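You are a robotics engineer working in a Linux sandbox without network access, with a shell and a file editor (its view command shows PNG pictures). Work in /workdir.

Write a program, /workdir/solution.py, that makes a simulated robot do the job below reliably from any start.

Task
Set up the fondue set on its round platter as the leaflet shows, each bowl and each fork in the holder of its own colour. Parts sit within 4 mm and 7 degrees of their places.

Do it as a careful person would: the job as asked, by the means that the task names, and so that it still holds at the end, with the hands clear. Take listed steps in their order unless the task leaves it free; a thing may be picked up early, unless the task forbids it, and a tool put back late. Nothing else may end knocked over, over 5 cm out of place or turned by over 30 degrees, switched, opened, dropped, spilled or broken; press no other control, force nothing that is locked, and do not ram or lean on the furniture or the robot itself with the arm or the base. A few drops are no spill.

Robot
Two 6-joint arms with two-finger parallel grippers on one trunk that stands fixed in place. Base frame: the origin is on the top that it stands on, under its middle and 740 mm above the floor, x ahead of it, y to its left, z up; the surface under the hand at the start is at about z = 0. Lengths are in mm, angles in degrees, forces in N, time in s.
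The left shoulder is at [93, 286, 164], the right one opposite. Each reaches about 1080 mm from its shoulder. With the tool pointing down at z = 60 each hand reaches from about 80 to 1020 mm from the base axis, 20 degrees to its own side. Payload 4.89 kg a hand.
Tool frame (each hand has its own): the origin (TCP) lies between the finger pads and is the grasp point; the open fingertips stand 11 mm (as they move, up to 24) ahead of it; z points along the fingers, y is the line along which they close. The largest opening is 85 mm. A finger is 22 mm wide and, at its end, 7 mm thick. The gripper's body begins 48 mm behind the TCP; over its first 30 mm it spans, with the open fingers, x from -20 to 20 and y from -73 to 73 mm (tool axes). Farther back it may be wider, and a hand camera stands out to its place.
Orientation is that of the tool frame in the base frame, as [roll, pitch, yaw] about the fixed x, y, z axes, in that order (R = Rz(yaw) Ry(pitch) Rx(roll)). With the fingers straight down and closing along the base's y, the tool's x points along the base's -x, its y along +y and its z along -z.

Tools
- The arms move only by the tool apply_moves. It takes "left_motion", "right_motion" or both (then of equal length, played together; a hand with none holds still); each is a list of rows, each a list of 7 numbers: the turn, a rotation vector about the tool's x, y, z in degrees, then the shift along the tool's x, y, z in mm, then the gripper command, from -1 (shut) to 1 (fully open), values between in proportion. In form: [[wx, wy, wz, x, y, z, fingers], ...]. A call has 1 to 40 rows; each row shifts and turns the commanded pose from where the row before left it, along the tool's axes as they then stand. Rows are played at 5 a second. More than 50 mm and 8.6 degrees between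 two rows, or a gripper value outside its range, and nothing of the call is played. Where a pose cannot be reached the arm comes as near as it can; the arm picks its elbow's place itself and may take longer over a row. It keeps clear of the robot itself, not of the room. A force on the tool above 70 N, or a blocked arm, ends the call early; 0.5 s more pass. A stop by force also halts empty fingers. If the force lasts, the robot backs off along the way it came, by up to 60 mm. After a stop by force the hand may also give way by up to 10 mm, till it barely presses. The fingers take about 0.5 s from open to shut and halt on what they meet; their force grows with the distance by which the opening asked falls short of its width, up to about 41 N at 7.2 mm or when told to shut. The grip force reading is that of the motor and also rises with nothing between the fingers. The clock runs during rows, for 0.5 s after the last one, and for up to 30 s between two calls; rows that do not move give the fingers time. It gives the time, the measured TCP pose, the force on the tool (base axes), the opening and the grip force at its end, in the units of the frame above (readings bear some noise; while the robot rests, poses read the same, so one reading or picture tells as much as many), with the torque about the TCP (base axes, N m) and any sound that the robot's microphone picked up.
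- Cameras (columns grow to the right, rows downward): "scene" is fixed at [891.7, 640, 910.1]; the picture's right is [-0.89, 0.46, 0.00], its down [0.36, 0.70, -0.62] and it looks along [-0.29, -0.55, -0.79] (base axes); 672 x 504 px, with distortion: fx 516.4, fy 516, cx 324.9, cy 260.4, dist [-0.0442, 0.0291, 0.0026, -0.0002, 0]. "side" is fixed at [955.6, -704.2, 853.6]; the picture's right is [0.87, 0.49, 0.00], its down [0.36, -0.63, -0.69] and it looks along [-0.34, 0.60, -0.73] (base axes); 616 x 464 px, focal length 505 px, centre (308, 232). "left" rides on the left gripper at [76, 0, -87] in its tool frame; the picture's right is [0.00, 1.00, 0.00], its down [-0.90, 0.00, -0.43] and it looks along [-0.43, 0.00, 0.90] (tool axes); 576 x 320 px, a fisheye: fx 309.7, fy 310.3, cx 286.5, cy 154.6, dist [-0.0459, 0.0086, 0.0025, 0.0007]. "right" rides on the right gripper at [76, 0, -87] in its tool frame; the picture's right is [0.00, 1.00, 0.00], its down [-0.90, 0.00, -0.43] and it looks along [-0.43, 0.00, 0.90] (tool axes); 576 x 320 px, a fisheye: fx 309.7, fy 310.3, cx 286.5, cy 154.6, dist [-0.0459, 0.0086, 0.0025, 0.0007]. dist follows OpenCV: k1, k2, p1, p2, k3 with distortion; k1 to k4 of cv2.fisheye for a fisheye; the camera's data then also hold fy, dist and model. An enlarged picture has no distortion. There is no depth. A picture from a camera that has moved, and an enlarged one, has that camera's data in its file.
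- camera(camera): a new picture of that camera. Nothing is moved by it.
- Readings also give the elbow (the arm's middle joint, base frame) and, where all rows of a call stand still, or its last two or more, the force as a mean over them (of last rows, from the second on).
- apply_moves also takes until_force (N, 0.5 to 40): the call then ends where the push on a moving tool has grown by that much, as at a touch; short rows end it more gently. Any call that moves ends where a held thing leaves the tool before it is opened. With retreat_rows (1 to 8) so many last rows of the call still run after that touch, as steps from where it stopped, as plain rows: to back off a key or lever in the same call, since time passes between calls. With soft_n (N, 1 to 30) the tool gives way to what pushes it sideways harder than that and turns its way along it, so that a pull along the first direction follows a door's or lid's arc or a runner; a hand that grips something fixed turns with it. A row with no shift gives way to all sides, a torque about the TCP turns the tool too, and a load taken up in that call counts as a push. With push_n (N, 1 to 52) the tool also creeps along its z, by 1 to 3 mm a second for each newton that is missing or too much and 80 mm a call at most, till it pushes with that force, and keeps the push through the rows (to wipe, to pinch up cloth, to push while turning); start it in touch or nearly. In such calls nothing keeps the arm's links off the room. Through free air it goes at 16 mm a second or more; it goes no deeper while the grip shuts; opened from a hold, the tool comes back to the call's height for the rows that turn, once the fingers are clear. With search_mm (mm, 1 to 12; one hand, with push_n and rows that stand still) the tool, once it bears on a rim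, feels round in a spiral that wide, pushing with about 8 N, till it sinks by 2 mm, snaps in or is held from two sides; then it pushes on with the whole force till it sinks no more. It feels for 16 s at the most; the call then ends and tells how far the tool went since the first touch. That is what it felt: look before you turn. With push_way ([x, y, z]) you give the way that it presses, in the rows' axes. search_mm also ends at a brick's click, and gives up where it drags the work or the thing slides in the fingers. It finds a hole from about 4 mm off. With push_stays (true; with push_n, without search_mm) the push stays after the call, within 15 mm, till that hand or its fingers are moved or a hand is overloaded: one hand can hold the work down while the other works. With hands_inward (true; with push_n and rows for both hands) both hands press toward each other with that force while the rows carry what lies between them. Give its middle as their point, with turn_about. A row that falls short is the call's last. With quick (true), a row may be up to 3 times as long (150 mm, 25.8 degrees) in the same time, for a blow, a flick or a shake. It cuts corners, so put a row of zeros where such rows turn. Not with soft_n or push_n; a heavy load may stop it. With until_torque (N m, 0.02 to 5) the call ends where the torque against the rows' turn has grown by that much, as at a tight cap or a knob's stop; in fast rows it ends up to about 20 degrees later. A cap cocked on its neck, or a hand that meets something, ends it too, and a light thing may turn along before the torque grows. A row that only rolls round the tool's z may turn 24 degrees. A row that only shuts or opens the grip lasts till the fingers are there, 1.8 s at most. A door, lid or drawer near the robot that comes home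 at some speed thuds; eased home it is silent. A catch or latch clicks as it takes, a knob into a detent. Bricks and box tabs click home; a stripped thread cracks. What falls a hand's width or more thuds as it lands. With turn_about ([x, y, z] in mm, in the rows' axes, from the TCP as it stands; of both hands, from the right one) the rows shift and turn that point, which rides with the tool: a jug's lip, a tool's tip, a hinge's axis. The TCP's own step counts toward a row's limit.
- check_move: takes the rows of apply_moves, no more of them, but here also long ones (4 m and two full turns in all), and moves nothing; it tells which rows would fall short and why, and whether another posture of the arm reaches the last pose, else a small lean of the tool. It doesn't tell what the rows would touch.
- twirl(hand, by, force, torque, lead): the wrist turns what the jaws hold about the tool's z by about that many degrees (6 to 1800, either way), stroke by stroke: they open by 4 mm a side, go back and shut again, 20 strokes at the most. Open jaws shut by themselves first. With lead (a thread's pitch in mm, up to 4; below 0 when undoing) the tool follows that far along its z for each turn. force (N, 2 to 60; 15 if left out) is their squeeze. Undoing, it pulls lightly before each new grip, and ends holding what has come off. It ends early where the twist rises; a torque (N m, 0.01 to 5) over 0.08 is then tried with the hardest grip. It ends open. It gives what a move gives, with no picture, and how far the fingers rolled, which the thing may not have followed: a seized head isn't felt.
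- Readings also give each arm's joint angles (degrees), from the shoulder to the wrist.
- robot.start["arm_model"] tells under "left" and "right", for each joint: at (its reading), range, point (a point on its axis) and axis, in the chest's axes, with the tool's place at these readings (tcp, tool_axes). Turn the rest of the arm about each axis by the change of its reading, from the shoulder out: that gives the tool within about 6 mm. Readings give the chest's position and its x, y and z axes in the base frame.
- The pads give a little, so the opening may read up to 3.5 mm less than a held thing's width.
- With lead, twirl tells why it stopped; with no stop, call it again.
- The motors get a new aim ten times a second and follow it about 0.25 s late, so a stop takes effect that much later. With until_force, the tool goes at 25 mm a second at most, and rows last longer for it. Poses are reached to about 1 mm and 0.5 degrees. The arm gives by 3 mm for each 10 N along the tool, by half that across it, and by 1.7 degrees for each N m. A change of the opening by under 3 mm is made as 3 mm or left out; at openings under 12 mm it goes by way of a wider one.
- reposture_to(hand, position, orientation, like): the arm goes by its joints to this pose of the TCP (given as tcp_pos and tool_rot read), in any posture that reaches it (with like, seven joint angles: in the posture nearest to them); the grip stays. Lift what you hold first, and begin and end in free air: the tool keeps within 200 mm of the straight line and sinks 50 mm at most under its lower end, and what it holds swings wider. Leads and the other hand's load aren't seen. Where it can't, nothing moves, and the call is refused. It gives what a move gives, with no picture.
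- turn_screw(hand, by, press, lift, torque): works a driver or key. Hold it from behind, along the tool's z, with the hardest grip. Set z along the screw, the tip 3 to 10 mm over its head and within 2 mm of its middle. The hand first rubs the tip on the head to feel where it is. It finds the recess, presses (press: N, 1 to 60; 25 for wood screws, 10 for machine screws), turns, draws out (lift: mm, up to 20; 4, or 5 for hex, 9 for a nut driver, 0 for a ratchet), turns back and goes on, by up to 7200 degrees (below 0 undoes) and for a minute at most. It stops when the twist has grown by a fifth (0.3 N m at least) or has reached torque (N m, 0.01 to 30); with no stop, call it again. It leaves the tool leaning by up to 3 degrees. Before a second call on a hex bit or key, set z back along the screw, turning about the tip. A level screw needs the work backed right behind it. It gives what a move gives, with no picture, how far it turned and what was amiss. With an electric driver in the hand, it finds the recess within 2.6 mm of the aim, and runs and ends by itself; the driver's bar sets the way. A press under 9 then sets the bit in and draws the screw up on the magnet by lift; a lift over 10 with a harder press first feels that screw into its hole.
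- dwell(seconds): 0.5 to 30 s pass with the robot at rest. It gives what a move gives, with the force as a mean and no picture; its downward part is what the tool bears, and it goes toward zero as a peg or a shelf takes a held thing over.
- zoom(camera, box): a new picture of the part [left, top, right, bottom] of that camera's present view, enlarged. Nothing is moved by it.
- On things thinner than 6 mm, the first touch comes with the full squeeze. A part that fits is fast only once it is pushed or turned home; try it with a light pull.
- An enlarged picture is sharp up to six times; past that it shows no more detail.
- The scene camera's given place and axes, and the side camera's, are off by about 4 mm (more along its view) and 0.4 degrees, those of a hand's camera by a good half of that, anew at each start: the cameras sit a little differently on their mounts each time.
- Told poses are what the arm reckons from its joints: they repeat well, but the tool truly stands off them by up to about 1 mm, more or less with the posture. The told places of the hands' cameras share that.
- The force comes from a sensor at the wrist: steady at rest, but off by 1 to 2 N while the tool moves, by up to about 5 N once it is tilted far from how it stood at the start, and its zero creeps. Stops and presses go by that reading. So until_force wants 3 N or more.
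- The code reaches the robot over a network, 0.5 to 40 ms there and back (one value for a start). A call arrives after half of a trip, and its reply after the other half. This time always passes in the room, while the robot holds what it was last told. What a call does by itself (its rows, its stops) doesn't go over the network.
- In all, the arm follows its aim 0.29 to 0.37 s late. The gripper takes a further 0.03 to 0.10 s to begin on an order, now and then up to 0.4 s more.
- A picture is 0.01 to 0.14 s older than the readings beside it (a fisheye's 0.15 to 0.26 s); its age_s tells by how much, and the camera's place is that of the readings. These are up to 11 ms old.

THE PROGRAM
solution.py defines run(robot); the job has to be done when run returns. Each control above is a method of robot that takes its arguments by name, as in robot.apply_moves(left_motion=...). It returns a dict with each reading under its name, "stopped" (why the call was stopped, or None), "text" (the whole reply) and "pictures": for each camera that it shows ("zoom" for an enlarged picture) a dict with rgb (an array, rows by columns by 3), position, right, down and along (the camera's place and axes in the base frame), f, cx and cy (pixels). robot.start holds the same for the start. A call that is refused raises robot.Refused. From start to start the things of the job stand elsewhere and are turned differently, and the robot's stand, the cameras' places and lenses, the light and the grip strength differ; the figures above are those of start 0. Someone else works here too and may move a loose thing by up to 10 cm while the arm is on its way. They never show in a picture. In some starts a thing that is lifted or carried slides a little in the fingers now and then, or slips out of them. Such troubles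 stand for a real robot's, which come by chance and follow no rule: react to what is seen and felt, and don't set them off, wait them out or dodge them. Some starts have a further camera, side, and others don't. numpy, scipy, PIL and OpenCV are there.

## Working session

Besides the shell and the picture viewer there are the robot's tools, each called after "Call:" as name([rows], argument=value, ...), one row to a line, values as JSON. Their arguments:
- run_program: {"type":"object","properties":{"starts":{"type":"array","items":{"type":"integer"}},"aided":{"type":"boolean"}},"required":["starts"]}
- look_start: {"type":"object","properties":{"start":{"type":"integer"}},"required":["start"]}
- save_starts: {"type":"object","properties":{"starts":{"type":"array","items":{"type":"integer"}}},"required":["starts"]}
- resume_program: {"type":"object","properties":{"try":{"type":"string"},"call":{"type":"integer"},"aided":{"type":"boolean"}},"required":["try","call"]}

Start 0 reads:
time: 0.0
left_tcp_pos: [536.8, 398.5, 272.8]
left_tool_rot: [-180.0, 0.0, 180.0]
left_force: [0.0, 0.0, 0.0]
left_moment: [0.0, 0.0, 0.0]
left_grip_width: 85.1
left_grip_force: 0.1
left_joint angles: [-13.8, -3.7, 0.0, 104.5, 100.8, 89.9, -13.7]
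left_elbow: [34.9, 406.8, 588.1]
right_tcp_pos: [547.3, -122.9, 309.8]
right_tool_rot: [179.9, 0.0, -180.0]
right_force: [0.0, 0.0, 0.0]
right_moment: [0.0, 0.0, 0.0]
right_grip_width: 85.1
right_grip_force: 0.1
right_joint angles: [17.8, 8.6, 0.0, 86.1, 94.8, 90.0, 17.7]
right_elbow: [119.1, -394.1, 584.0]
chest position: [-0.0, 0.1, 164.1]
chest axes: [[1.0, 0.0, 0.0], [0.0, 1.0, 0.0], [0.0, 0.0, 1.0]]
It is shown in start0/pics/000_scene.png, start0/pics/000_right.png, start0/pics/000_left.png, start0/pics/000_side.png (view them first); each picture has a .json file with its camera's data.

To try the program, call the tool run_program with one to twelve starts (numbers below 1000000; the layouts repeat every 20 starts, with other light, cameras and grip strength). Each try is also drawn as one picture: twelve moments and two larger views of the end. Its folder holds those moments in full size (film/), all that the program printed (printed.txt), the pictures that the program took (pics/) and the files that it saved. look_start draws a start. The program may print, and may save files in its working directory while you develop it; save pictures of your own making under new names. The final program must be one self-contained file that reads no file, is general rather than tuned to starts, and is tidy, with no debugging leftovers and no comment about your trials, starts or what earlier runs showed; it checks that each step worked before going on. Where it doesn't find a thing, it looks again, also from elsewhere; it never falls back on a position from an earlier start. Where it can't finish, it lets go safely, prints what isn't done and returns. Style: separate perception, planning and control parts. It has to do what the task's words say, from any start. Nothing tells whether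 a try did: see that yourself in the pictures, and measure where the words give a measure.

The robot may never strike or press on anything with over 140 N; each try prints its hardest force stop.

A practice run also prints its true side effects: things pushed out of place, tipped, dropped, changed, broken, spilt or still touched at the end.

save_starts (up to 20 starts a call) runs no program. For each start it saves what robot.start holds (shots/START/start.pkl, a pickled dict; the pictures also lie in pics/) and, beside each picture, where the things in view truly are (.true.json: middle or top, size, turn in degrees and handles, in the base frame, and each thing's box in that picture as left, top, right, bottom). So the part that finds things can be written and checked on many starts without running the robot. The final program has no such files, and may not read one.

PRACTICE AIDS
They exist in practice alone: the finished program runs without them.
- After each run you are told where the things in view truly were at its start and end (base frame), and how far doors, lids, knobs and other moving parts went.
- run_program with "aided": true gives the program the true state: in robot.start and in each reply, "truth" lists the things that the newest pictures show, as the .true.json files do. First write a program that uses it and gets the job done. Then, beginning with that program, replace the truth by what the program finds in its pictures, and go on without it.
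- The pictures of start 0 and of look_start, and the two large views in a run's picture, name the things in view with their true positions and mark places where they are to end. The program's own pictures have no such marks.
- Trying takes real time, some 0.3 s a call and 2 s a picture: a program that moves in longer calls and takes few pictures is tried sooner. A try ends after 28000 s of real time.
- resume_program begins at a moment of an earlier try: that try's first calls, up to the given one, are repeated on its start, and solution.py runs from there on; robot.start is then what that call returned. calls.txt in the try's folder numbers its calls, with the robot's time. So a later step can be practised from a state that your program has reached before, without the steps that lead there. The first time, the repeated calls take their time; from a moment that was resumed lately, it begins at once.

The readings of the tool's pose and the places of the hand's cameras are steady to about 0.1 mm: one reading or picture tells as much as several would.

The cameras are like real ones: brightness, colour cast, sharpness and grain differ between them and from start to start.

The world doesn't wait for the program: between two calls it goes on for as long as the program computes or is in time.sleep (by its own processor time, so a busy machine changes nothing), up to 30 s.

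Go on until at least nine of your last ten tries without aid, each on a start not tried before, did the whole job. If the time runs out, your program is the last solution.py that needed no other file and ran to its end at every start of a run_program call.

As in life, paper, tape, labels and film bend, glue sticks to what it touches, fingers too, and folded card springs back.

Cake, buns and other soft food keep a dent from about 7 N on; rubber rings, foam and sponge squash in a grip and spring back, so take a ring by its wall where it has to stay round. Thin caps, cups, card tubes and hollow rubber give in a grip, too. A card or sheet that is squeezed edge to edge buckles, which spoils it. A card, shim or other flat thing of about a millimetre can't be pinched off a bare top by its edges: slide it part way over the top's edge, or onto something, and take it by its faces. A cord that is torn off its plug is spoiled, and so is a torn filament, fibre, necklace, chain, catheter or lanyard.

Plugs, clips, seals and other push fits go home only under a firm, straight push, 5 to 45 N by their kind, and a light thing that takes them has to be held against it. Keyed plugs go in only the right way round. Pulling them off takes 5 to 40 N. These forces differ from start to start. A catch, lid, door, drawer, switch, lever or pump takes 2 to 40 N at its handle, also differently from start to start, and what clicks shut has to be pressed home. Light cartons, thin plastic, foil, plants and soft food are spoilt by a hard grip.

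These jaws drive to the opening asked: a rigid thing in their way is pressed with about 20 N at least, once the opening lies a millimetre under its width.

```bash
cd /workdir; ls -laR . | head -60; nproc; free -g; python3 -V; pip list 2>/dev/null | head -50
```

```text
.:
total 16
drwxr-xr-x  4 agent agent 4096 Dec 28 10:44 .
drwxr-xr-x 22 root  root  4096 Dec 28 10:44 ..
drwxr-xr-x  2 agent agent 4096 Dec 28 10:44 pics
drwxr-xr-x  3 agent agent 4096 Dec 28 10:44 start0

./pics:
total 8
drwxr-xr-x 2 agent agent 4096 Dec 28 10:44 .
drwxr-xr-x 4 agent agent 4096 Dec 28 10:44 ..

./start0:
total 12
drwxr-xr-x 3 agent agent 4096 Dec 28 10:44 .
drwxr-xr-x 4 agent agent 4096 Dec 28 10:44 ..
drwxr-xr-x 2 agent agent 4096 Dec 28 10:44 pics

./start0/pics:
total 1692
drwxr-xr-x 2 agent agent   4096 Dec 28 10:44 .
drwxr-xr-x 3 agent agent   4096 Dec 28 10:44 ..
-rw-r--r-- 1 agent agent    264 Jan  1  1970 000_left.json
-rw-r--r-- 1 agent agent 299701 Jan  1  1970 000_left.png
-rw-r--r-- 1 agent agent    269 Jan  1  1970 000_right.json
-rw-r--r-- 1 agent agent 309850 Jan  1  1970 000_right.png
-rw-r--r-- 1 agent agent    272 Jan  1  1970 000_scene.json
-rw-r--r-- 1 agent agent 579960 Jan  1  1970 000_scene.png
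-rw-r--r-- 1 agent agent    195 Jan  1  1970 000_side.json
-rw-r--r-- 1 agent agent 510245 Jan  1  1970 000_side.png
2
               total        used        free      shared  buff/cache   available
Mem:               3           0           3           0           0           3
Swap:              0           0           0
Python 3.13.15
```

View /workdir/start0/pics/000_scene.png

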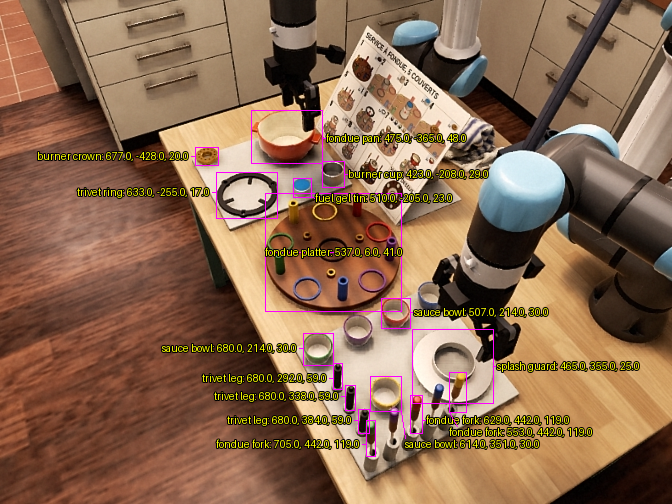

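View /workdir/start0/pics/000_side.png

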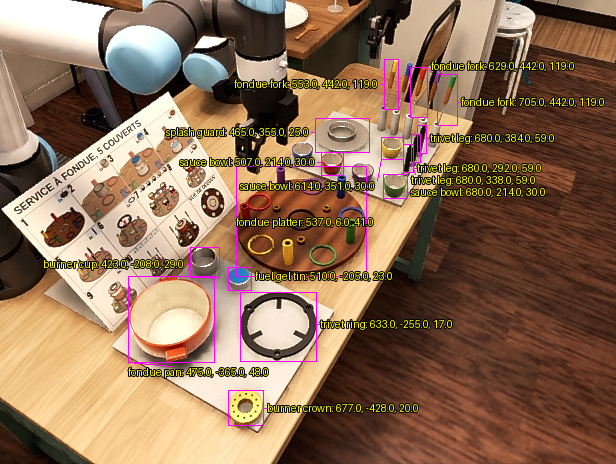

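View /workdir/start0/pics/000_left.png

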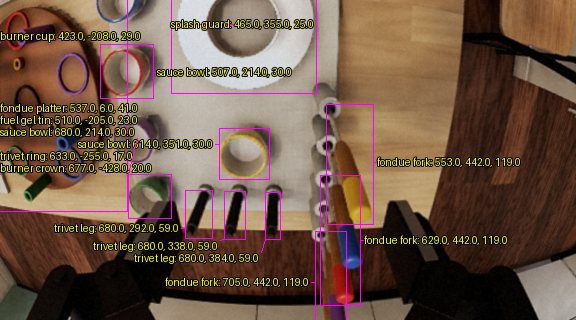

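View /workdir/start0/pics/000_right.png

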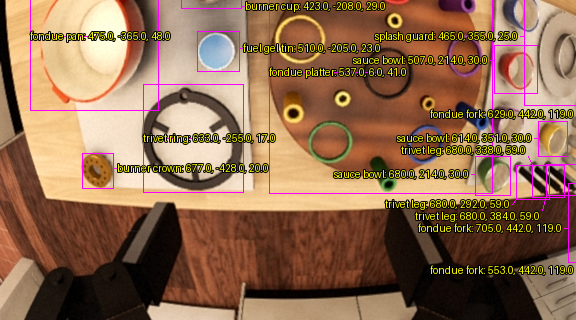

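Call:
save_starts(starts=[0,1,2,3,4,5,6,7,8,9,10,11,12,13,14,15,16,17,18,19])

```text
shots/0: start.pkl, pics/000_scene.true.json, pics/000_right.true.json, pics/000_left.true.json, pics/000_side.true.json
shots/1: start.pkl, pics/000_scene.true.json, pics/000_right.true.json, pics/000_left.true.json, pics/000_side.true.json
shots/2: start.pkl, pics/000_scene.true.json, pics/000_right.true.json, pics/000_left.true.json, pics/000_side.true.json
shots/3: start.pkl, pics/000_scene.true.json, pics/000_right.true.json, pics/000_left.true.json, pics/000_side.true.json
shots/4: start.pkl, pics/000_scene.true.json, pics/000_right.true.json, pics/000_left.true.json, pics/000_side.true.json
shots/5: start.pkl, pics/000_scene.true.json, pics/000_right.true.json, pics/000_left.true.json, pics/000_side.true.json
shots/6: start.pkl, pics/000_scene.true.json, pics/000_right.true.json, pics/000_left.true.json, pics/000_side.true.json
shots/7: start.pkl, pics/000_scene.true.json, pics/000_right.true.json, pics/000_left.true.json, pics/000_side.true.json
shots/8: start.pkl, pics/000_scene.true.json, pics/000_right.true.json, pics/000_left.true.json, pics/000_side.true.json
shots/9: start.pkl, pics/000_scene.true.json, pics/000_right.true.json, pics/000_left.true.json, pics/000_side.true.json
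shots/10: start.pkl, pics/000_scene.true.json, pics/000_right.true.json, pics/000_left.true.json, pics/000_side.true.json
shots/11: start.pkl, pics/000_scene.true.json, pics/000_right.true.json, pics/000_left.true.json, pics/000_side.true.json
shots/12: start.pkl, pics/000_scene.true.json, pics/000_right.true.json, pics/000_left.true.json, pics/000_side.true.json
shots/13: start.pkl, pics/000_scene.true.json, pics/000_right.true.json, pics/000_left.true.json, pics/000_side.true.json
shots/14: start.pkl, pics/000_scene.true.json, pics/000_right.true.json, pics/000_left.true.json, pics/000_side.true.json
shots/15: start.pkl, pics/000_scene.true.json, pics/000_right.true.json, pics/000_left.true.json, pics/000_side.true.json
shots/16: start.pkl, pics/000_scene.true.json, pics/000_right.true.json, pics/000_left.true.json, pics/000_side.true.json
shots/17: start.pkl, pics/000_scene.true.json, pics/000_right.true.json, pics/000_left.true.json, pics/000_side.true.json
shots/18: start.pkl, pics/000_scene.true.json, pics/000_right.true.json, pics/000_left.true.json, pics/000_side.true.json
shots/19: start.pkl, pics/000_scene.true.json, pics/000_right.true.json, pics/000_left.true.json, pics/000_side.true.json
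```

```bash
cd /workdir; cat start0/pics/*.json; python3 -c "
import numpy, scipy, cv2, PIL; print(numpy.__version__, scipy.__version__, cv2.__version__, PIL.__version__)"; python3 -c "import matplotlib; print(matplotlib.__version__)"; python3 -c "import sklearn"; python3 -c "import torch"; which gcc g++
```

```text
{"position": [461.3, 399.2, 360.1], "right": [0.001, 1.0, 0.0003], "down": [0.903, -0.001, 0.4297], "along": [0.4297, -0.0002, -0.903], "f": 309.7, "cx": 286.5, "cy": 154.6, "fy": 310.3, "dist": [-0.0459, 0.0086, 0.0025, 0.0007], "model": "fisheye", "age_s": 0.19}{"position": [472.6, -124.1, 397.3], "right": [0.0013, 1.0, 0.0015], "down": [0.9027, -0.0019, 0.4302], "along": [0.4301, 0.0008, -0.9027], "f": 309.7, "cx": 286.5, "cy": 154.6, "fy": 310.3, "dist": [-0.0459, 0.0086, 0.0025, 0.0007], "model": "fisheye", "age_s": 0.214}{"position": [891.7, 640.0, 910.1], "right": [-0.8863, 0.463, 0.0], "down": [0.3636, 0.696, -0.6191], "along": [-0.2867, -0.5488, -0.7853], "f": 516.4, "cx": 324.9, "cy": 260.4, "fy": 516.0, "dist": [-0.0442, 0.0291, 0.0026, -0.0002, 0], "model": "radial", "age_s": 0.084}{"position": [955.6, -704.2, 853.6], "right": [0.8702, 0.4926, 0.0], "down": [0.3585, -0.6332, -0.6859], "along": [-0.3379, 0.5969, -0.7277], "f": 504.6, "cx": 308.0, "cy": 232.0, "age_s": 0.093}2.3.5 1.16.1 4.12.0 12.3.0Traceback (most recent call last):
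  File "<string>", line 1, in <module>
    import matplotlib; print(matplotlib.__version__)
    ^^^^^^^^^^^^^^^^^
ModuleNotFoundError: No module named 'matplotlib'
Traceback (most recent call last):
  File "<string>", line 1, in <module>
    import sklearn
ModuleNotFoundError: No module named 'sklearn'
Traceback (most recent call last):
  File "<string>", line 1, in <module>
    import torch
ModuleNotFoundError: No module named 'torch'
which: no gcc in (/usr/local/sbin:/usr/local/bin:/usr/sbin:/usr/bin:/sbin:/bin)
which: no g++ in (/usr/local/sbin:/usr/local/bin:/usr/sbin:/usr/bin:/sbin:/bin)
```

```bash
cd /workdir; ls shots/0 shots/0/pics; cat shots/0/pics/000_scene.true.json; python3 -c "
import pickle
d=pickle.load(open('shots/0/start.pkl','rb'))
for k,v in d.items():
    if k=='pictures':
        for c,p in v.items(): print(c,{a:(b if a!='rgb' else b.shape) for a,b in p.items()})
    else: print(k,':',v)
"
```

```text
shots/0:
pics
start.pkl

shots/0/pics:
000_left.json
000_left.png
000_left.true.json
000_right.json
000_right.png
000_right.true.json
000_scene.json
000_scene.png
000_scene.true.json
000_side.json
000_side.png
000_side.true.json
{"time_s": 0.0, "things": [{"name": "fondue platter", "centre": [537.0, 6.0, 41.0], "size": [300.0, 300.0, 82.0], "yaw": 89.0, "tilt": 0, "foot_top_z": [0.0, 82.0], "box": [265, 193, 401, 311]}, {"name": "burner cup", "centre": [423.0, -208.0, 29.0], "size": [56.0, 56.0, 34.0], "yaw": 90.0, "tilt": 0, "foot_top_z": [12.0, 46.0], "box": [322, 161, 344, 187]}, {"name": "fuel gel tin", "centre": [510.0, -205.0, 23.0], "size": [46.0, 46.0, 21.0], "yaw": 90.0, "tilt": 0, "foot_top_z": [12.0, 33.0], "box": [293, 178, 311, 197]}, {"name": "burner crown", "centre": [677.0, -428.0, 20.0], "size": [58.0, 55.0, 16.0], "yaw": 150.0, "tilt":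 0, "foot_top_z": [12.0, 28.0], "box": [195, 147, 218, 165]}, {"name": "trivet leg", "centre": [680.0, 292.0, 59.0], "size": [14.0, 14.0, 92.0], "yaw": 90.0, "tilt": 0, "foot_top_z": [13.0, 105.0], "box": [333, 363, 342, 389]}, {"name": "trivet leg", "centre": [680.0, 338.0, 59.0], "size": [14.0, 14.0, 92.0], "yaw": 90.0, "tilt": 0, "foot_top_z": [13.0, 105.0], "box": [345, 385, 355, 410]}, {"name": "trivet leg", "centre": [680.0, 384.0, 59.0], "size": [14.0, 14.0, 92.0], "yaw": 90.0, "tilt": 0, "foot_top_z": [13.0, 105.0], "box": [358, 409, 369, 433]}, {"name": "trivet ring", "centre": [633.0, -255.0, 17.0], "size": [148.0, 152.0, 9.0], "yaw": 90.0, "tilt": 0, "foot_top_z": [12.0, 21.0], "box": [216, 172, 277, 218]}, {"name": "fondue pan", "centre": [475.0, -365.0, 48.0], "size": [184.0, 144.0, 72.0], "yaw": 135.0, "tilt": 0, "foot_top_z": [12.0, 84.0], "box": [251, 110, 322, 163]}, {"name": "splash guard", "centre": [465.0, 355.0, 25.0], "size": [152.0, 148.0, 26.0], "yaw": 90.0, "tilt": 0, "foot_top_z": [12.0, 38.0], "box": [412, 329, 493, 403]}, {"name": "sauce bowl", "centre": [507.0, 214.0, 30.0], "size": [56.0, 53.0, 35.0], "yaw": 90.0, "tilt": 0, "foot_top_z": [12.0, 47.0], "box": [381, 298, 410, 328]}, {"name": "fondue fork", "centre": [629.0, 442.0, 119.0], "size": [13.0, 13.0, 215.0], "yaw": 90.0, "tilt": 5, "foot_top_z": [12.0, 227.0], "box": [410, 395, 422, 433]}, {"name": "sauce bowl", "centre": [614.0, 351.0, 30.0], "size": [56.0, 53.0, 35.0], "yaw": -41.0, "tilt": 0, "foot_top_z": [12.0, 47.0], "box": [370, 376, 401, 411]}, {"name": "fondue fork", "centre": [553.0, 442.0, 119.0], "size": [13.0, 13.0, 215.0], "yaw": 90.0, "tilt": 5, "foot_top_z": [12.0, 227.0], "box": [449, 372, 466, 412]}, {"name": "sauce bowl", "centre": [680.0, 214.0, 30.0], "size": [56.0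, 53.0, 35.0], "yaw": 90.0, "tilt": 0, "foot_top_z": [12.0, 47.0], "box": [303, 333, 333, 365]}, {"name": "fondue fork", "centre": [705.0, 442.0, 119.0], "size": [13.0, 13.0, 215.0], "yaw": 90.0, "tilt": 5, "foot_top_z": [12.0, 227.0], "box": [366, 420, 375, 456]}]}stopped : None
text : time: 0.0
left_tcp_pos: [536.8, 398.5, 272.8]
left_tool_rot: [-180.0, 0.0, 180.0]
left_force: [0.0, 0.0, 0.0]
left_moment: [0.0, 0.0, 0.0]
left_grip_width: 85.1
left_grip_force: 0.1
left_joint angles: [-13.8, -3.7, 0.0, 104.5, 100.8, 89.9, -13.7]
left_elbow: [34.9, 406.8, 588.1]
right_tcp_pos: [547.3, -122.9, 309.8]
right_tool_rot: [179.9, 0.0, -180.0]
right_force: [0.0, 0.0, 0.0]
right_moment: [0.0, 0.0, 0.0]
right_grip_width: 85.1
right_grip_force: 0.1
right_joint angles: [17.8, 8.6, 0.0, 86.1, 94.8, 90.0, 17.7]
right_elbow: [119.1, -394.1, 584.0]
chest position: [-0.0, 0.1, 164.1]
chest axes: [[1.0, 0.0, 0.0], [0.0, 1.0, 0.0], [0.0, 0.0, 1.0]]
time : 0.0
left_tcp_pos : [536.8, 398.5, 272.8]
left_tool_rot : [-180.0, 0.0, 180.0]
left_force : [0.0, 0.0, 0.0]
left_moment : [0.0, 0.0, 0.0]
left_grip_width : 85.1
left_grip_force : 0.1
left_joint angles : [-13.8, -3.7, 0.0, 104.5, 100.8, 89.9, -13.7]
left_elbow : [34.9, 406.8, 588.1]
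right_tcp_pos : [547.3, -122.9, 309.8]
right_tool_rot : [179.9, 0.0, -180.0]
right_force : [0.0, 0.0, 0.0]
right_moment : [0.0, 0.0, 0.0]
right_grip_width : 85.1
right_grip_force : 0.1
right_joint angles : [17.8, 8.6, 0.0, 86.1, 94.8, 90.0, 17.7]
right_elbow : [119.1, -394.1, 584.0]
chest position : [-0.0, 0.1, 164.1]
chest axes : [[1.0, 0.0, 0.0], [0.0, 1.0, 0.0], [0.0, 0.0, 1.0]]
scene {'position': array([891.7, 640. , 910.1]), 'right': array([-0.8863,  0.463 ,  0.    ]), 'down': array([ 0.3636,  0.696 , -0.6191]), 'along': array([-0.2867, -0.5488, -0.7853]), 'f': 516.4, 'cx': 324.9, 'cy': 260.4, 'fy': 516.0, 'dist': array([-0.0442,  0.0291,  0.0026, -0.0002,  0.    ]), 'model': 'radial', 'age_s': 0.084, 'rgb': (504, 672, 3)}
right {'position': array([ 472.6, -124.1,  397.3]), 'right': array([0.0013, 1.    , 0.0015]), 'down': array([ 0.9027, -0.0019,  0.4302]), 'along': array([ 4.301e-01,  8.000e-04, -9.027e-01]), 'f': 309.7, 'cx': 286.5, 'cy': 154.6, 'fy': 310.3, 'dist': array([-0.0459,  0.0086,  0.0025,  0.0007]), 'model': 'fisheye', 'age_s': 0.214, 'rgb': (320, 576, 3)}
left {'position': array([461.3, 399.2, 360.1]), 'right': array([1.e-03, 1.e+00, 3.e-04]), 'down': array([ 0.903 , -0.001 ,  0.4297]), 'along': array([ 4.297e-01, -2.000e-04, -9.030e-01]), 'f': 309.7, 'cx': 286.5, 'cy': 154.6, 'fy': 310.3, 'dist': array([-0.0459,  0.0086,  0.0025,  0.0007]), 'model': 'fisheye', 'age_s': 0.19, 'rgb': (320, 576, 3)}
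side {'position': array([ 955.6, -704.2,  853.6]), 'right': array([0.8702, 0.4926, 0.    ]), 'down': array([ 0.3585, -0.6332, -0.6859]), 'along': array([-0.3379,  0.5969, -0.7277]), 'f': 504.6, 'cx': 308.0, 'cy': 232.0, 'age_s': 0.093, 'rgb': (464, 616, 3)}
arm_model : {'left': {'at': [-13.75, -3.67, 0.0, 104.45, 100.79, 89.95, -13.71], 'range': [[-170.0, 170.0], [-95.0, 112.0], [0.0, 0.0], [2.0, 164.0], [-66.0, 273.0], [-170.0, 170.0], [-175.0, 175.0]], 'point': [[60.0, 420.0, 0.0], [92.8, 286.0, 0.0], [92.8, 286.0, 0.0], [35.3, 406.7, 424.2], [409.3, 498.3, 350.8], [439.5, 374.9, 350.8], [536.7, 398.6, 250.8]], 'axis': [[0.0, 0.0, -1.0], [-0.2378, 0.9713, 0.0], [0.0, 0.0, 0.0], [-0.2378, 0.9713, 0.0], [0.2378, -0.9713, 0.0], [0.9713, 0.2378, 0.0001], [-0.0003, 0.0008, 1.0]], 'slides': [False, False, False, False, False, False, False], 'tcp': [536.7, 398.5, 108.8], 'tool_axes': [[-1.0, -0.0007, -0.0003], [-0.0007, 1.0, -0.0008], [0.0003, -0.0008, -1.0]]}, 'right': {'at': [17.77, 8.63, 0.0, 86.15, 94.83, 89.96, 17.75], 'range': [[-170.0, 170.0], [-95.0, 112.0], [0.0, 0.0], [2.0, 164.0], [-66.0, 273.0], [-170.0, 170.0], [-175.0, 175.0]], 'point': [[60.0, -420.0, 0.0], [17.9, -288.6, 0.0], [17.9, -288.6, 0.0], [118.6, -393.9, 420.2], [490.6, -274.6, 387.6], [451.8, -153.7, 387.6], [547.1, -123.0, 287.7]], 'axis': [[0.0, 0.0, 1.0], [-0.3053, 0.9523, 0.0], [0.0, 0.0, 0.0], [-0.3053, 0.9523, 0.0], [0.3053, -0.9523, 0.0], [-0.9523, -0.3053, -0.0009], [0.0006, 0.001, -1.0]], 'slides': [False, False, False, False, False, False, False], 'tcp': [547.2, -122.9, 145.6], 'tool_axes': [[-1.0, -0.0005, -0.0006], [-0.0005, 1.0, 0.001], [0.0006, 0.001, -1.0]]}}
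```

```bash
cd /workdir; cat > mont.py <<'EOF'
import sys
from PIL import Image, ImageDraw
def mont(files, cols, out, scale=1.0):
    ims=[Image.open(f).convert('RGB') for f in files]
    w=max(i.width for i in ims); h=max(i.height for i in ims)
    w=int(w*scale); h=int(h*scale)
    rows=(len(ims)+cols-1)//cols
    M=Image.new('RGB',(w*cols,h*rows))
    for k,i in enumerate(ims):
        i=i.resize((int(i.width*scale),int(i.height*scale)),Image.LANCZOS)
        ImageDraw.Draw(i).text((3,3),files[k][-40:],fill=(255,255,0))
        M.paste(i,((k%cols)*w,(k//cols)*h))
    M.save(out)
if __name__=='__main__':
    mont(sys.argv[4:],int(sys.argv[2]),sys.argv[1],float(sys.argv[3]))
EOF
mkdir -p v; python3 mont.py v/a.png 3 1 shots/{1,2,3,4,5,6}/pics/000_scene.png; python3 mont.py v/b.png 3 1 shots/{7,8,9,10,11,12}/pics/000_scene.png;  python3 mont.py v/c.png 3 1 shots/{13,14,15,16,17,18}/pics/000_scene.png
cat > solution.py <<'EOF'
def run(robot):
    robot.zoom(camera="side", box=[0,85,235,335])
    robot.zoom(camera="scene", box=[315,20,480,230])
    robot.zoom(camera="side", box=[0,160,125,260])
    robot.zoom(camera="side", box=[90,90,215,190])
    robot.zoom(camera="side", box=[110,160,235,260])
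    robot.zoom(camera="side", box=[30,230,155,330])
    robot.zoom(camera="side", box=[230,160,380,290])
    robot.zoom(camera="side", box=[110,240,330,430])
    robot.zoom(camera="side", box=[290,50,470,210])
    robot.zoom(camera="scene", box=[290,280,520,490])
EOF
```

```text
(no output)
```

Call:
run_program(starts=[0], aided=true)

```text
start 0: the program ran to its end; ended at 0 s after 10 calls; force stops 0; side effects: none; picture: runs/002_start0/film.png
truly, at the start (base frame, mm): fondue platter middle [537.0, 6.0, 41.0], turned 89.0 degrees; burner cup middle [423.0, -208.0, 29.0], turned 90.0 degrees; fuel gel tin middle [510.0, -205.0, 23.0], turned 90.0 degrees; burner crown middle [677.0, -428.0, 20.0], turned 150.0 degrees; trivet leg middle [680.0, 292.0, 59.0], turned 90.0 degrees; trivet leg middle [680.0, 338.0, 59.0], turned 90.0 degrees; trivet leg middle [680.0, 384.0, 59.0], turned 90.0 degrees; trivet ring middle [633.0, -255.0, 17.0], turned 90.0 degrees; fondue pan middle [475.0, -365.0, 48.0], turned 135.0 degrees; splash guard middle [465.0, 355.0, 25.0], turned 90.0 degrees; sauce bowl middle [507.0, 214.0, 30.0], turned 90.0 degrees; fondue fork middle [629.0, 442.0, 119.0], turned 90.0 degrees; sauce bowl middle [614.0, 351.0, 30.0], turned -41.0 degrees; fondue fork middle [553.0, 442.0, 119.0], turned 90.0 degrees; sauce bowl middle [680.0, 214.0, 30.0], turned 90.0 degrees; fondue fork middle [705.0, 442.0, 119.0], turned 90.0 degrees
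truly, at the end (base frame, mm): fondue platter middle [537.0, 6.0, 41.0], turned 89.0 degrees; burner cup middle [423.0, -208.0, 29.0], turned 90.0 degrees; fuel gel tin middle [510.0, -205.0, 23.0], turned 90.0 degrees; burner crown middle [677.0, -428.0, 20.0], turned 150.0 degrees; trivet leg middle [680.0, 292.0, 59.0], turned 90.0 degrees; trivet leg middle [680.0, 338.0, 59.0], turned 90.0 degrees; trivet leg middle [680.0, 384.0, 59.0], turned 90.0 degrees; trivet ring middle [633.0, -255.0, 17.0], turned 90.0 degrees; fondue pan middle [475.0, -365.0, 48.0], turned 135.0 degrees; splash guard middle [465.0, 355.0, 25.0], turned 90.0 degrees; sauce bowl middle [507.0, 214.0, 30.0], turned 90.0 degrees; fondue fork middle [629.0, 442.0, 119.0], turned 90.0 degrees; sauce bowl middle [614.0, 351.0, 30.0], turned -41.0 degrees; fondue fork middle [553.0, 442.0, 119.0], turned 90.0 degrees; sauce bowl middle [680.0, 214.0, 30.0], turned 90.0 degrees; fondue fork middle [705.0, 442.0, 119.0], turned 90.0 degrees
```

View /workdir/v/a.png

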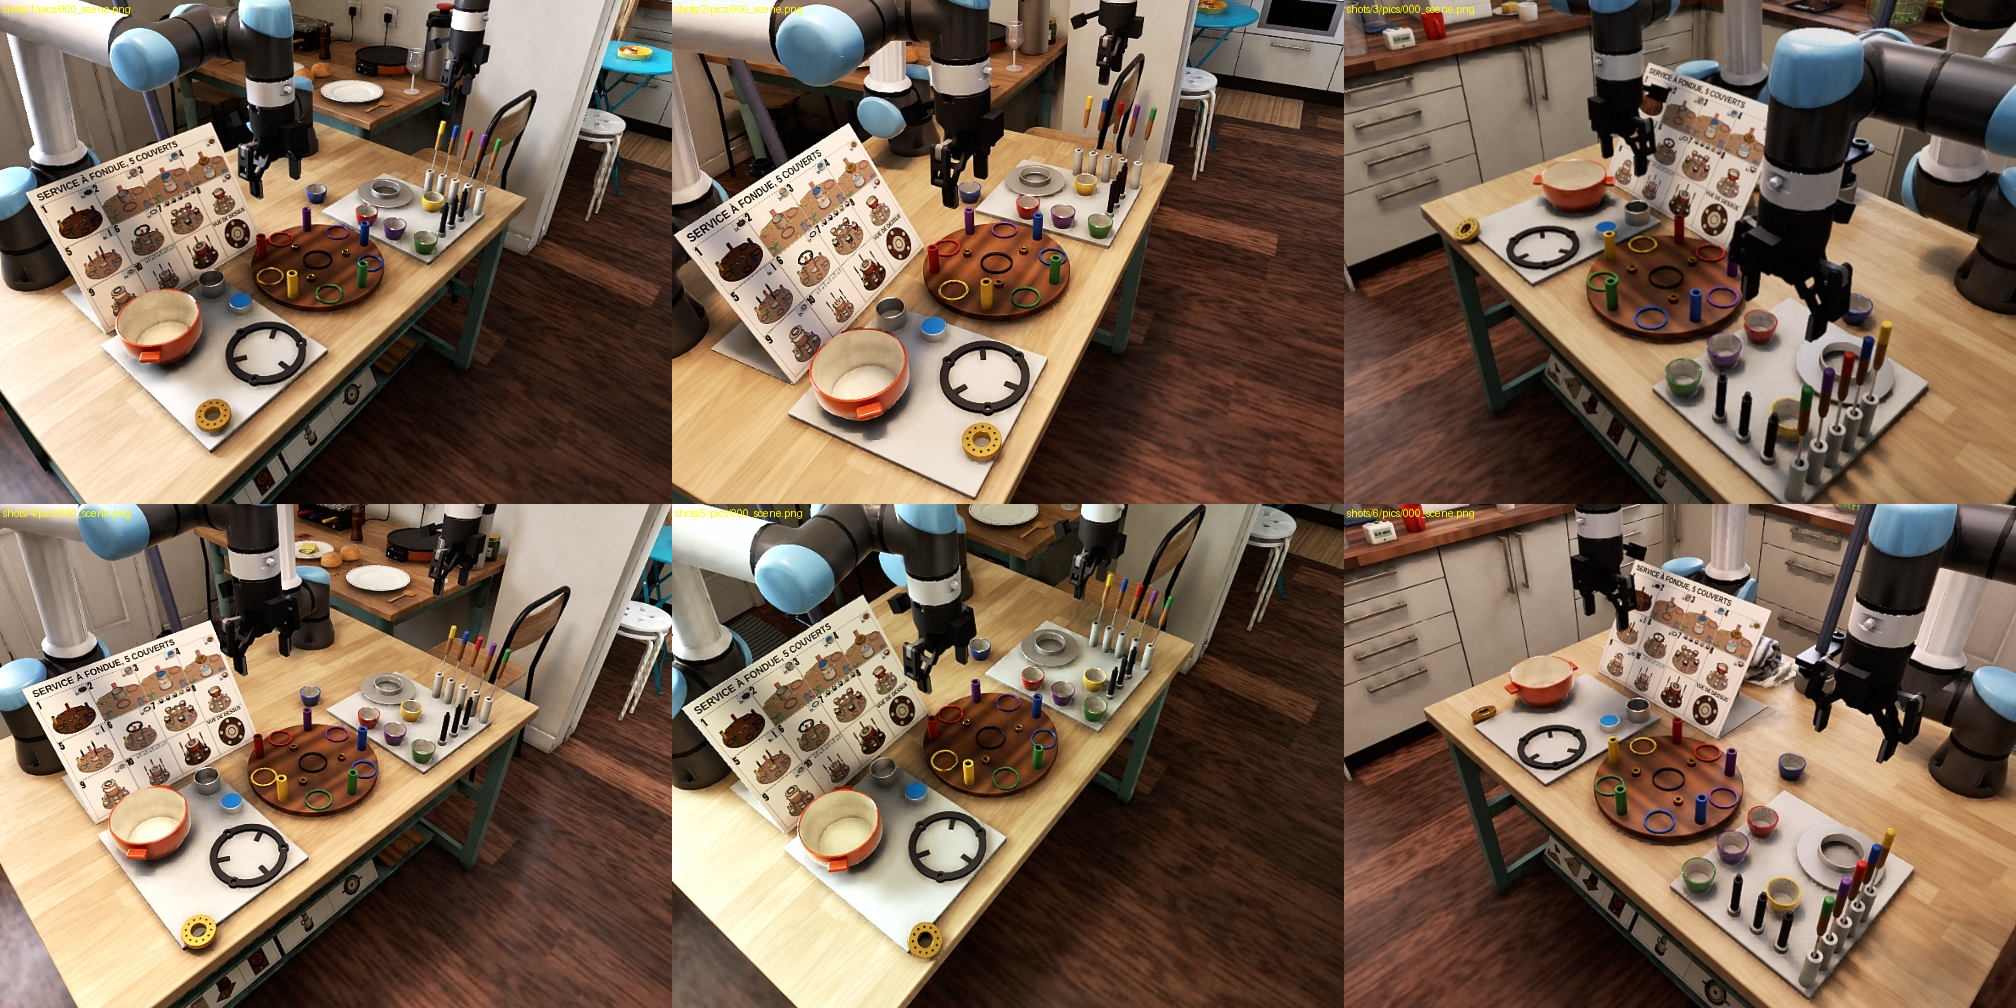

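```bash
cd /workdir; ls -la runs/002_start0 runs/002_start0/*/; cat runs/002_start0/calls.txt; python3 -c "
from PIL import Image; import glob
for f in sorted(glob.glob('runs/002_start0/pics/*.png')): print(f, Image.open(f).size)"
```

```text
runs/002_start0:
total 1084
drwxr-xr-x 4 agent agent    4096 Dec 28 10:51 .
drwxr-xr-x 3 agent agent    4096 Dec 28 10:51 ..
-rw-r--r-- 1 agent agent     131 Jan  1  1970 calls.txt
drwxr-xr-x 2 agent agent    4096 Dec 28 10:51 film
-rw-r--r-- 1 agent agent 1085117 Jan  1  1970 film.png
drwxr-xr-x 2 agent agent    4096 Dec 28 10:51 pics
-rw-r--r-- 1 agent agent       0 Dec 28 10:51 printed.txt
-rw-r--r-- 1 agent agent     538 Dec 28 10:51 solution.py

runs/002_start0/film/:
total 4040
drwxr-xr-x 2 agent agent   4096 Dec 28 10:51 .
drwxr-xr-x 4 agent agent   4096 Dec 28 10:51 ..
-rw-r--r-- 1 agent agent 341568 Jan  1  1970 00_0s.png
-rw-r--r-- 1 agent agent 341568 Jan  1  1970 01_0s.png
-rw-r--r-- 1 agent agent 341568 Jan  1  1970 02_0s.png
-rw-r--r-- 1 agent agent 341568 Jan  1  1970 03_0s.png
-rw-r--r-- 1 agent agent 341568 Jan  1  1970 04_0s.png
-rw-r--r-- 1 agent agent 341568 Jan  1  1970 05_0s.png
-rw-r--r-- 1 agent agent 341584 Jan  1  1970 06_0s.png
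-rw-r--r-- 1 agent agent 341584 Jan  1  1970 07_0s.png
-rw-r--r-- 1 agent agent 341584 Jan  1  1970 08_0s.png
-rw-r--r-- 1 agent agent 341584 Jan  1  1970 09_0s.png
-rw-r--r-- 1 agent agent 341584 Jan  1  1970 10_0s.png
-rw-r--r-- 1 agent agent 341584 Jan  1  1970 11_0s.png

runs/002_start0/pics/:
total 6268
drwxr-xr-x 2 agent agent   4096 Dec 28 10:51 .
drwxr-xr-x 4 agent agent   4096 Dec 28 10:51 ..
-rw-r--r-- 1 agent agent    264 Jan  1  1970 000_left.json
-rw-r--r-- 1 agent agent 292482 Jan  1  1970 000_left.png
-rw-r--r-- 1 agent agent    269 Jan  1  1970 000_right.json
-rw-r--r-- 1 agent agent 297542 Jan  1  1970 000_right.png
-rw-r--r-- 1 agent agent    272 Jan  1  1970 000_scene.json
-rw-r--r-- 1 agent agent 572718 Jan  1  1970 000_scene.png
-rw-r--r-- 1 agent agent    195 Jan  1  1970 000_side.json
-rw-r--r-- 1 agent agent 501040 Jan  1  1970 000_side.png
-rw-r--r-- 1 agent agent    195 Jan  1  1970 001_zoom.json
-rw-r--r-- 1 agent agent 493444 Jan  1  1970 001_zoom.png
-rw-r--r-- 1 agent agent    194 Jan  1  1970 002_zoom.json
-rw-r--r-- 1 agent agent 602733 Jan  1  1970 002_zoom.png
-rw-r--r-- 1 agent agent    197 Jan  1  1970 003_zoom.json
-rw-r--r-- 1 agent agent 434666 Jan  1  1970 003_zoom.png
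-rw-r--r-- 1 agent agent    196 Jan  1  1970 004_zoom.json
-rw-r--r-- 1 agent agent 435099 Jan  1  1970 004_zoom.png
-rw-r--r-- 1 agent agent    194 Jan  1  1970 005_zoom.json
-rw-r--r-- 1 agent agent 482615 Jan  1  1970 005_zoom.png
-rw-r--r-- 1 agent agent    194 Jan  1  1970 006_zoom.json
-rw-r--r-- 1 agent agent 425330 Jan  1  1970 006_zoom.png
-rw-r--r-- 1 agent agent    196 Jan  1  1970 007_zoom.json
-rw-r--r-- 1 agent agent 410134 Jan  1  1970 007_zoom.png
-rw-r--r-- 1 agent agent    196 Jan  1  1970 008_zoom.json
-rw-r--r-- 1 agent agent 416456 Jan  1  1970 008_zoom.png
-rw-r--r-- 1 agent agent    195 Jan  1  1970 009_zoom.json
-rw-r--r-- 1 agent agent 428863 Jan  1  1970 009_zoom.png
-rw-r--r-- 1 agent agent    194 Jan  1  1970 010_zoom.json
-rw-r--r-- 1 agent agent 530724 Jan  1  1970 010_zoom.png
1 0.1 s zoom
2 0.1 s zoom
3 0.1 s zoom
4 0.1 s zoom
5 0.1 s zoom
6 0.2 s zoom
7 0.2 s zoom
8 0.2 s zoom
9 0.2 s zoom
10 0.2 s zoom
runs/002_start0/pics/000_left.png (576, 320)
runs/002_start0/pics/000_right.png (576, 320)
runs/002_start0/pics/000_scene.png (672, 504)
runs/002_start0/pics/000_side.png (616, 464)
runs/002_start0/pics/001_zoom.png (616, 464)
runs/002_start0/pics/002_zoom.png (672, 506)
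runs/002_start0/pics/003_zoom.png (616, 464)
runs/002_start0/pics/004_zoom.png (616, 464)
runs/002_start0/pics/005_zoom.png (616, 464)
runs/002_start0/pics/006_zoom.png (616, 464)
runs/002_start0/pics/007_zoom.png (616, 464)
runs/002_start0/pics/008_zoom.png (616, 464)
runs/002_start0/pics/009_zoom.png (616, 464)
runs/002_start0/pics/010_zoom.png (672, 506)
```

View /workdir/runs/002_start0/film.png

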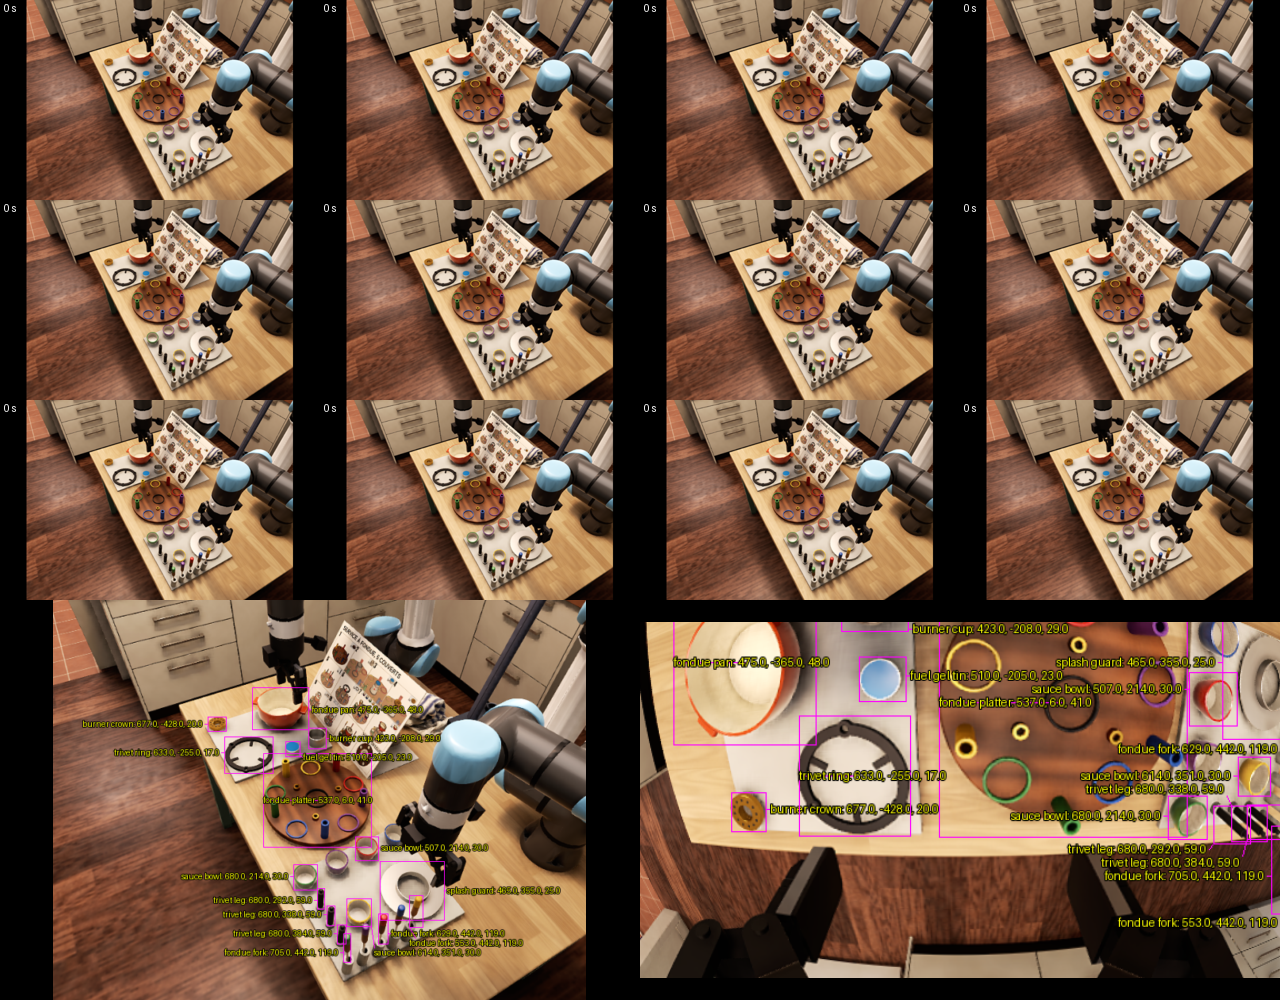

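```bash
cd /workdir; python3 mont.py v/a.png 3 1 runs/002_start0/pics/00{1,2,3,4,5,6}_zoom.png; python3 mont.py v/d.png 2 1.3 runs/002_start0/pics/0{07,08,09,10}_zoom.png; cat runs/002_start0/pics/00{1,7}_zoom.json
```

```text
{"position": [955.6, -704.2, 853.6], "right": [0.8702, 0.4926, 0.0], "down": [0.3585, -0.6332, -0.6859], "along": [-0.3379, 0.5969, -0.7277], "f": 936.5, "cx": 571.6, "cy": 272.8, "age_s": 0.077}{"position": [955.6, -704.2, 853.6], "right": [0.8702, 0.4926, 0.0], "down": [0.3585, -0.6332, -0.6859], "along": [-0.3379, 0.5969, -0.7277], "f": 1801.0, "cx": 318.7, "cy": 257.0, "age_s": 0.073}
```

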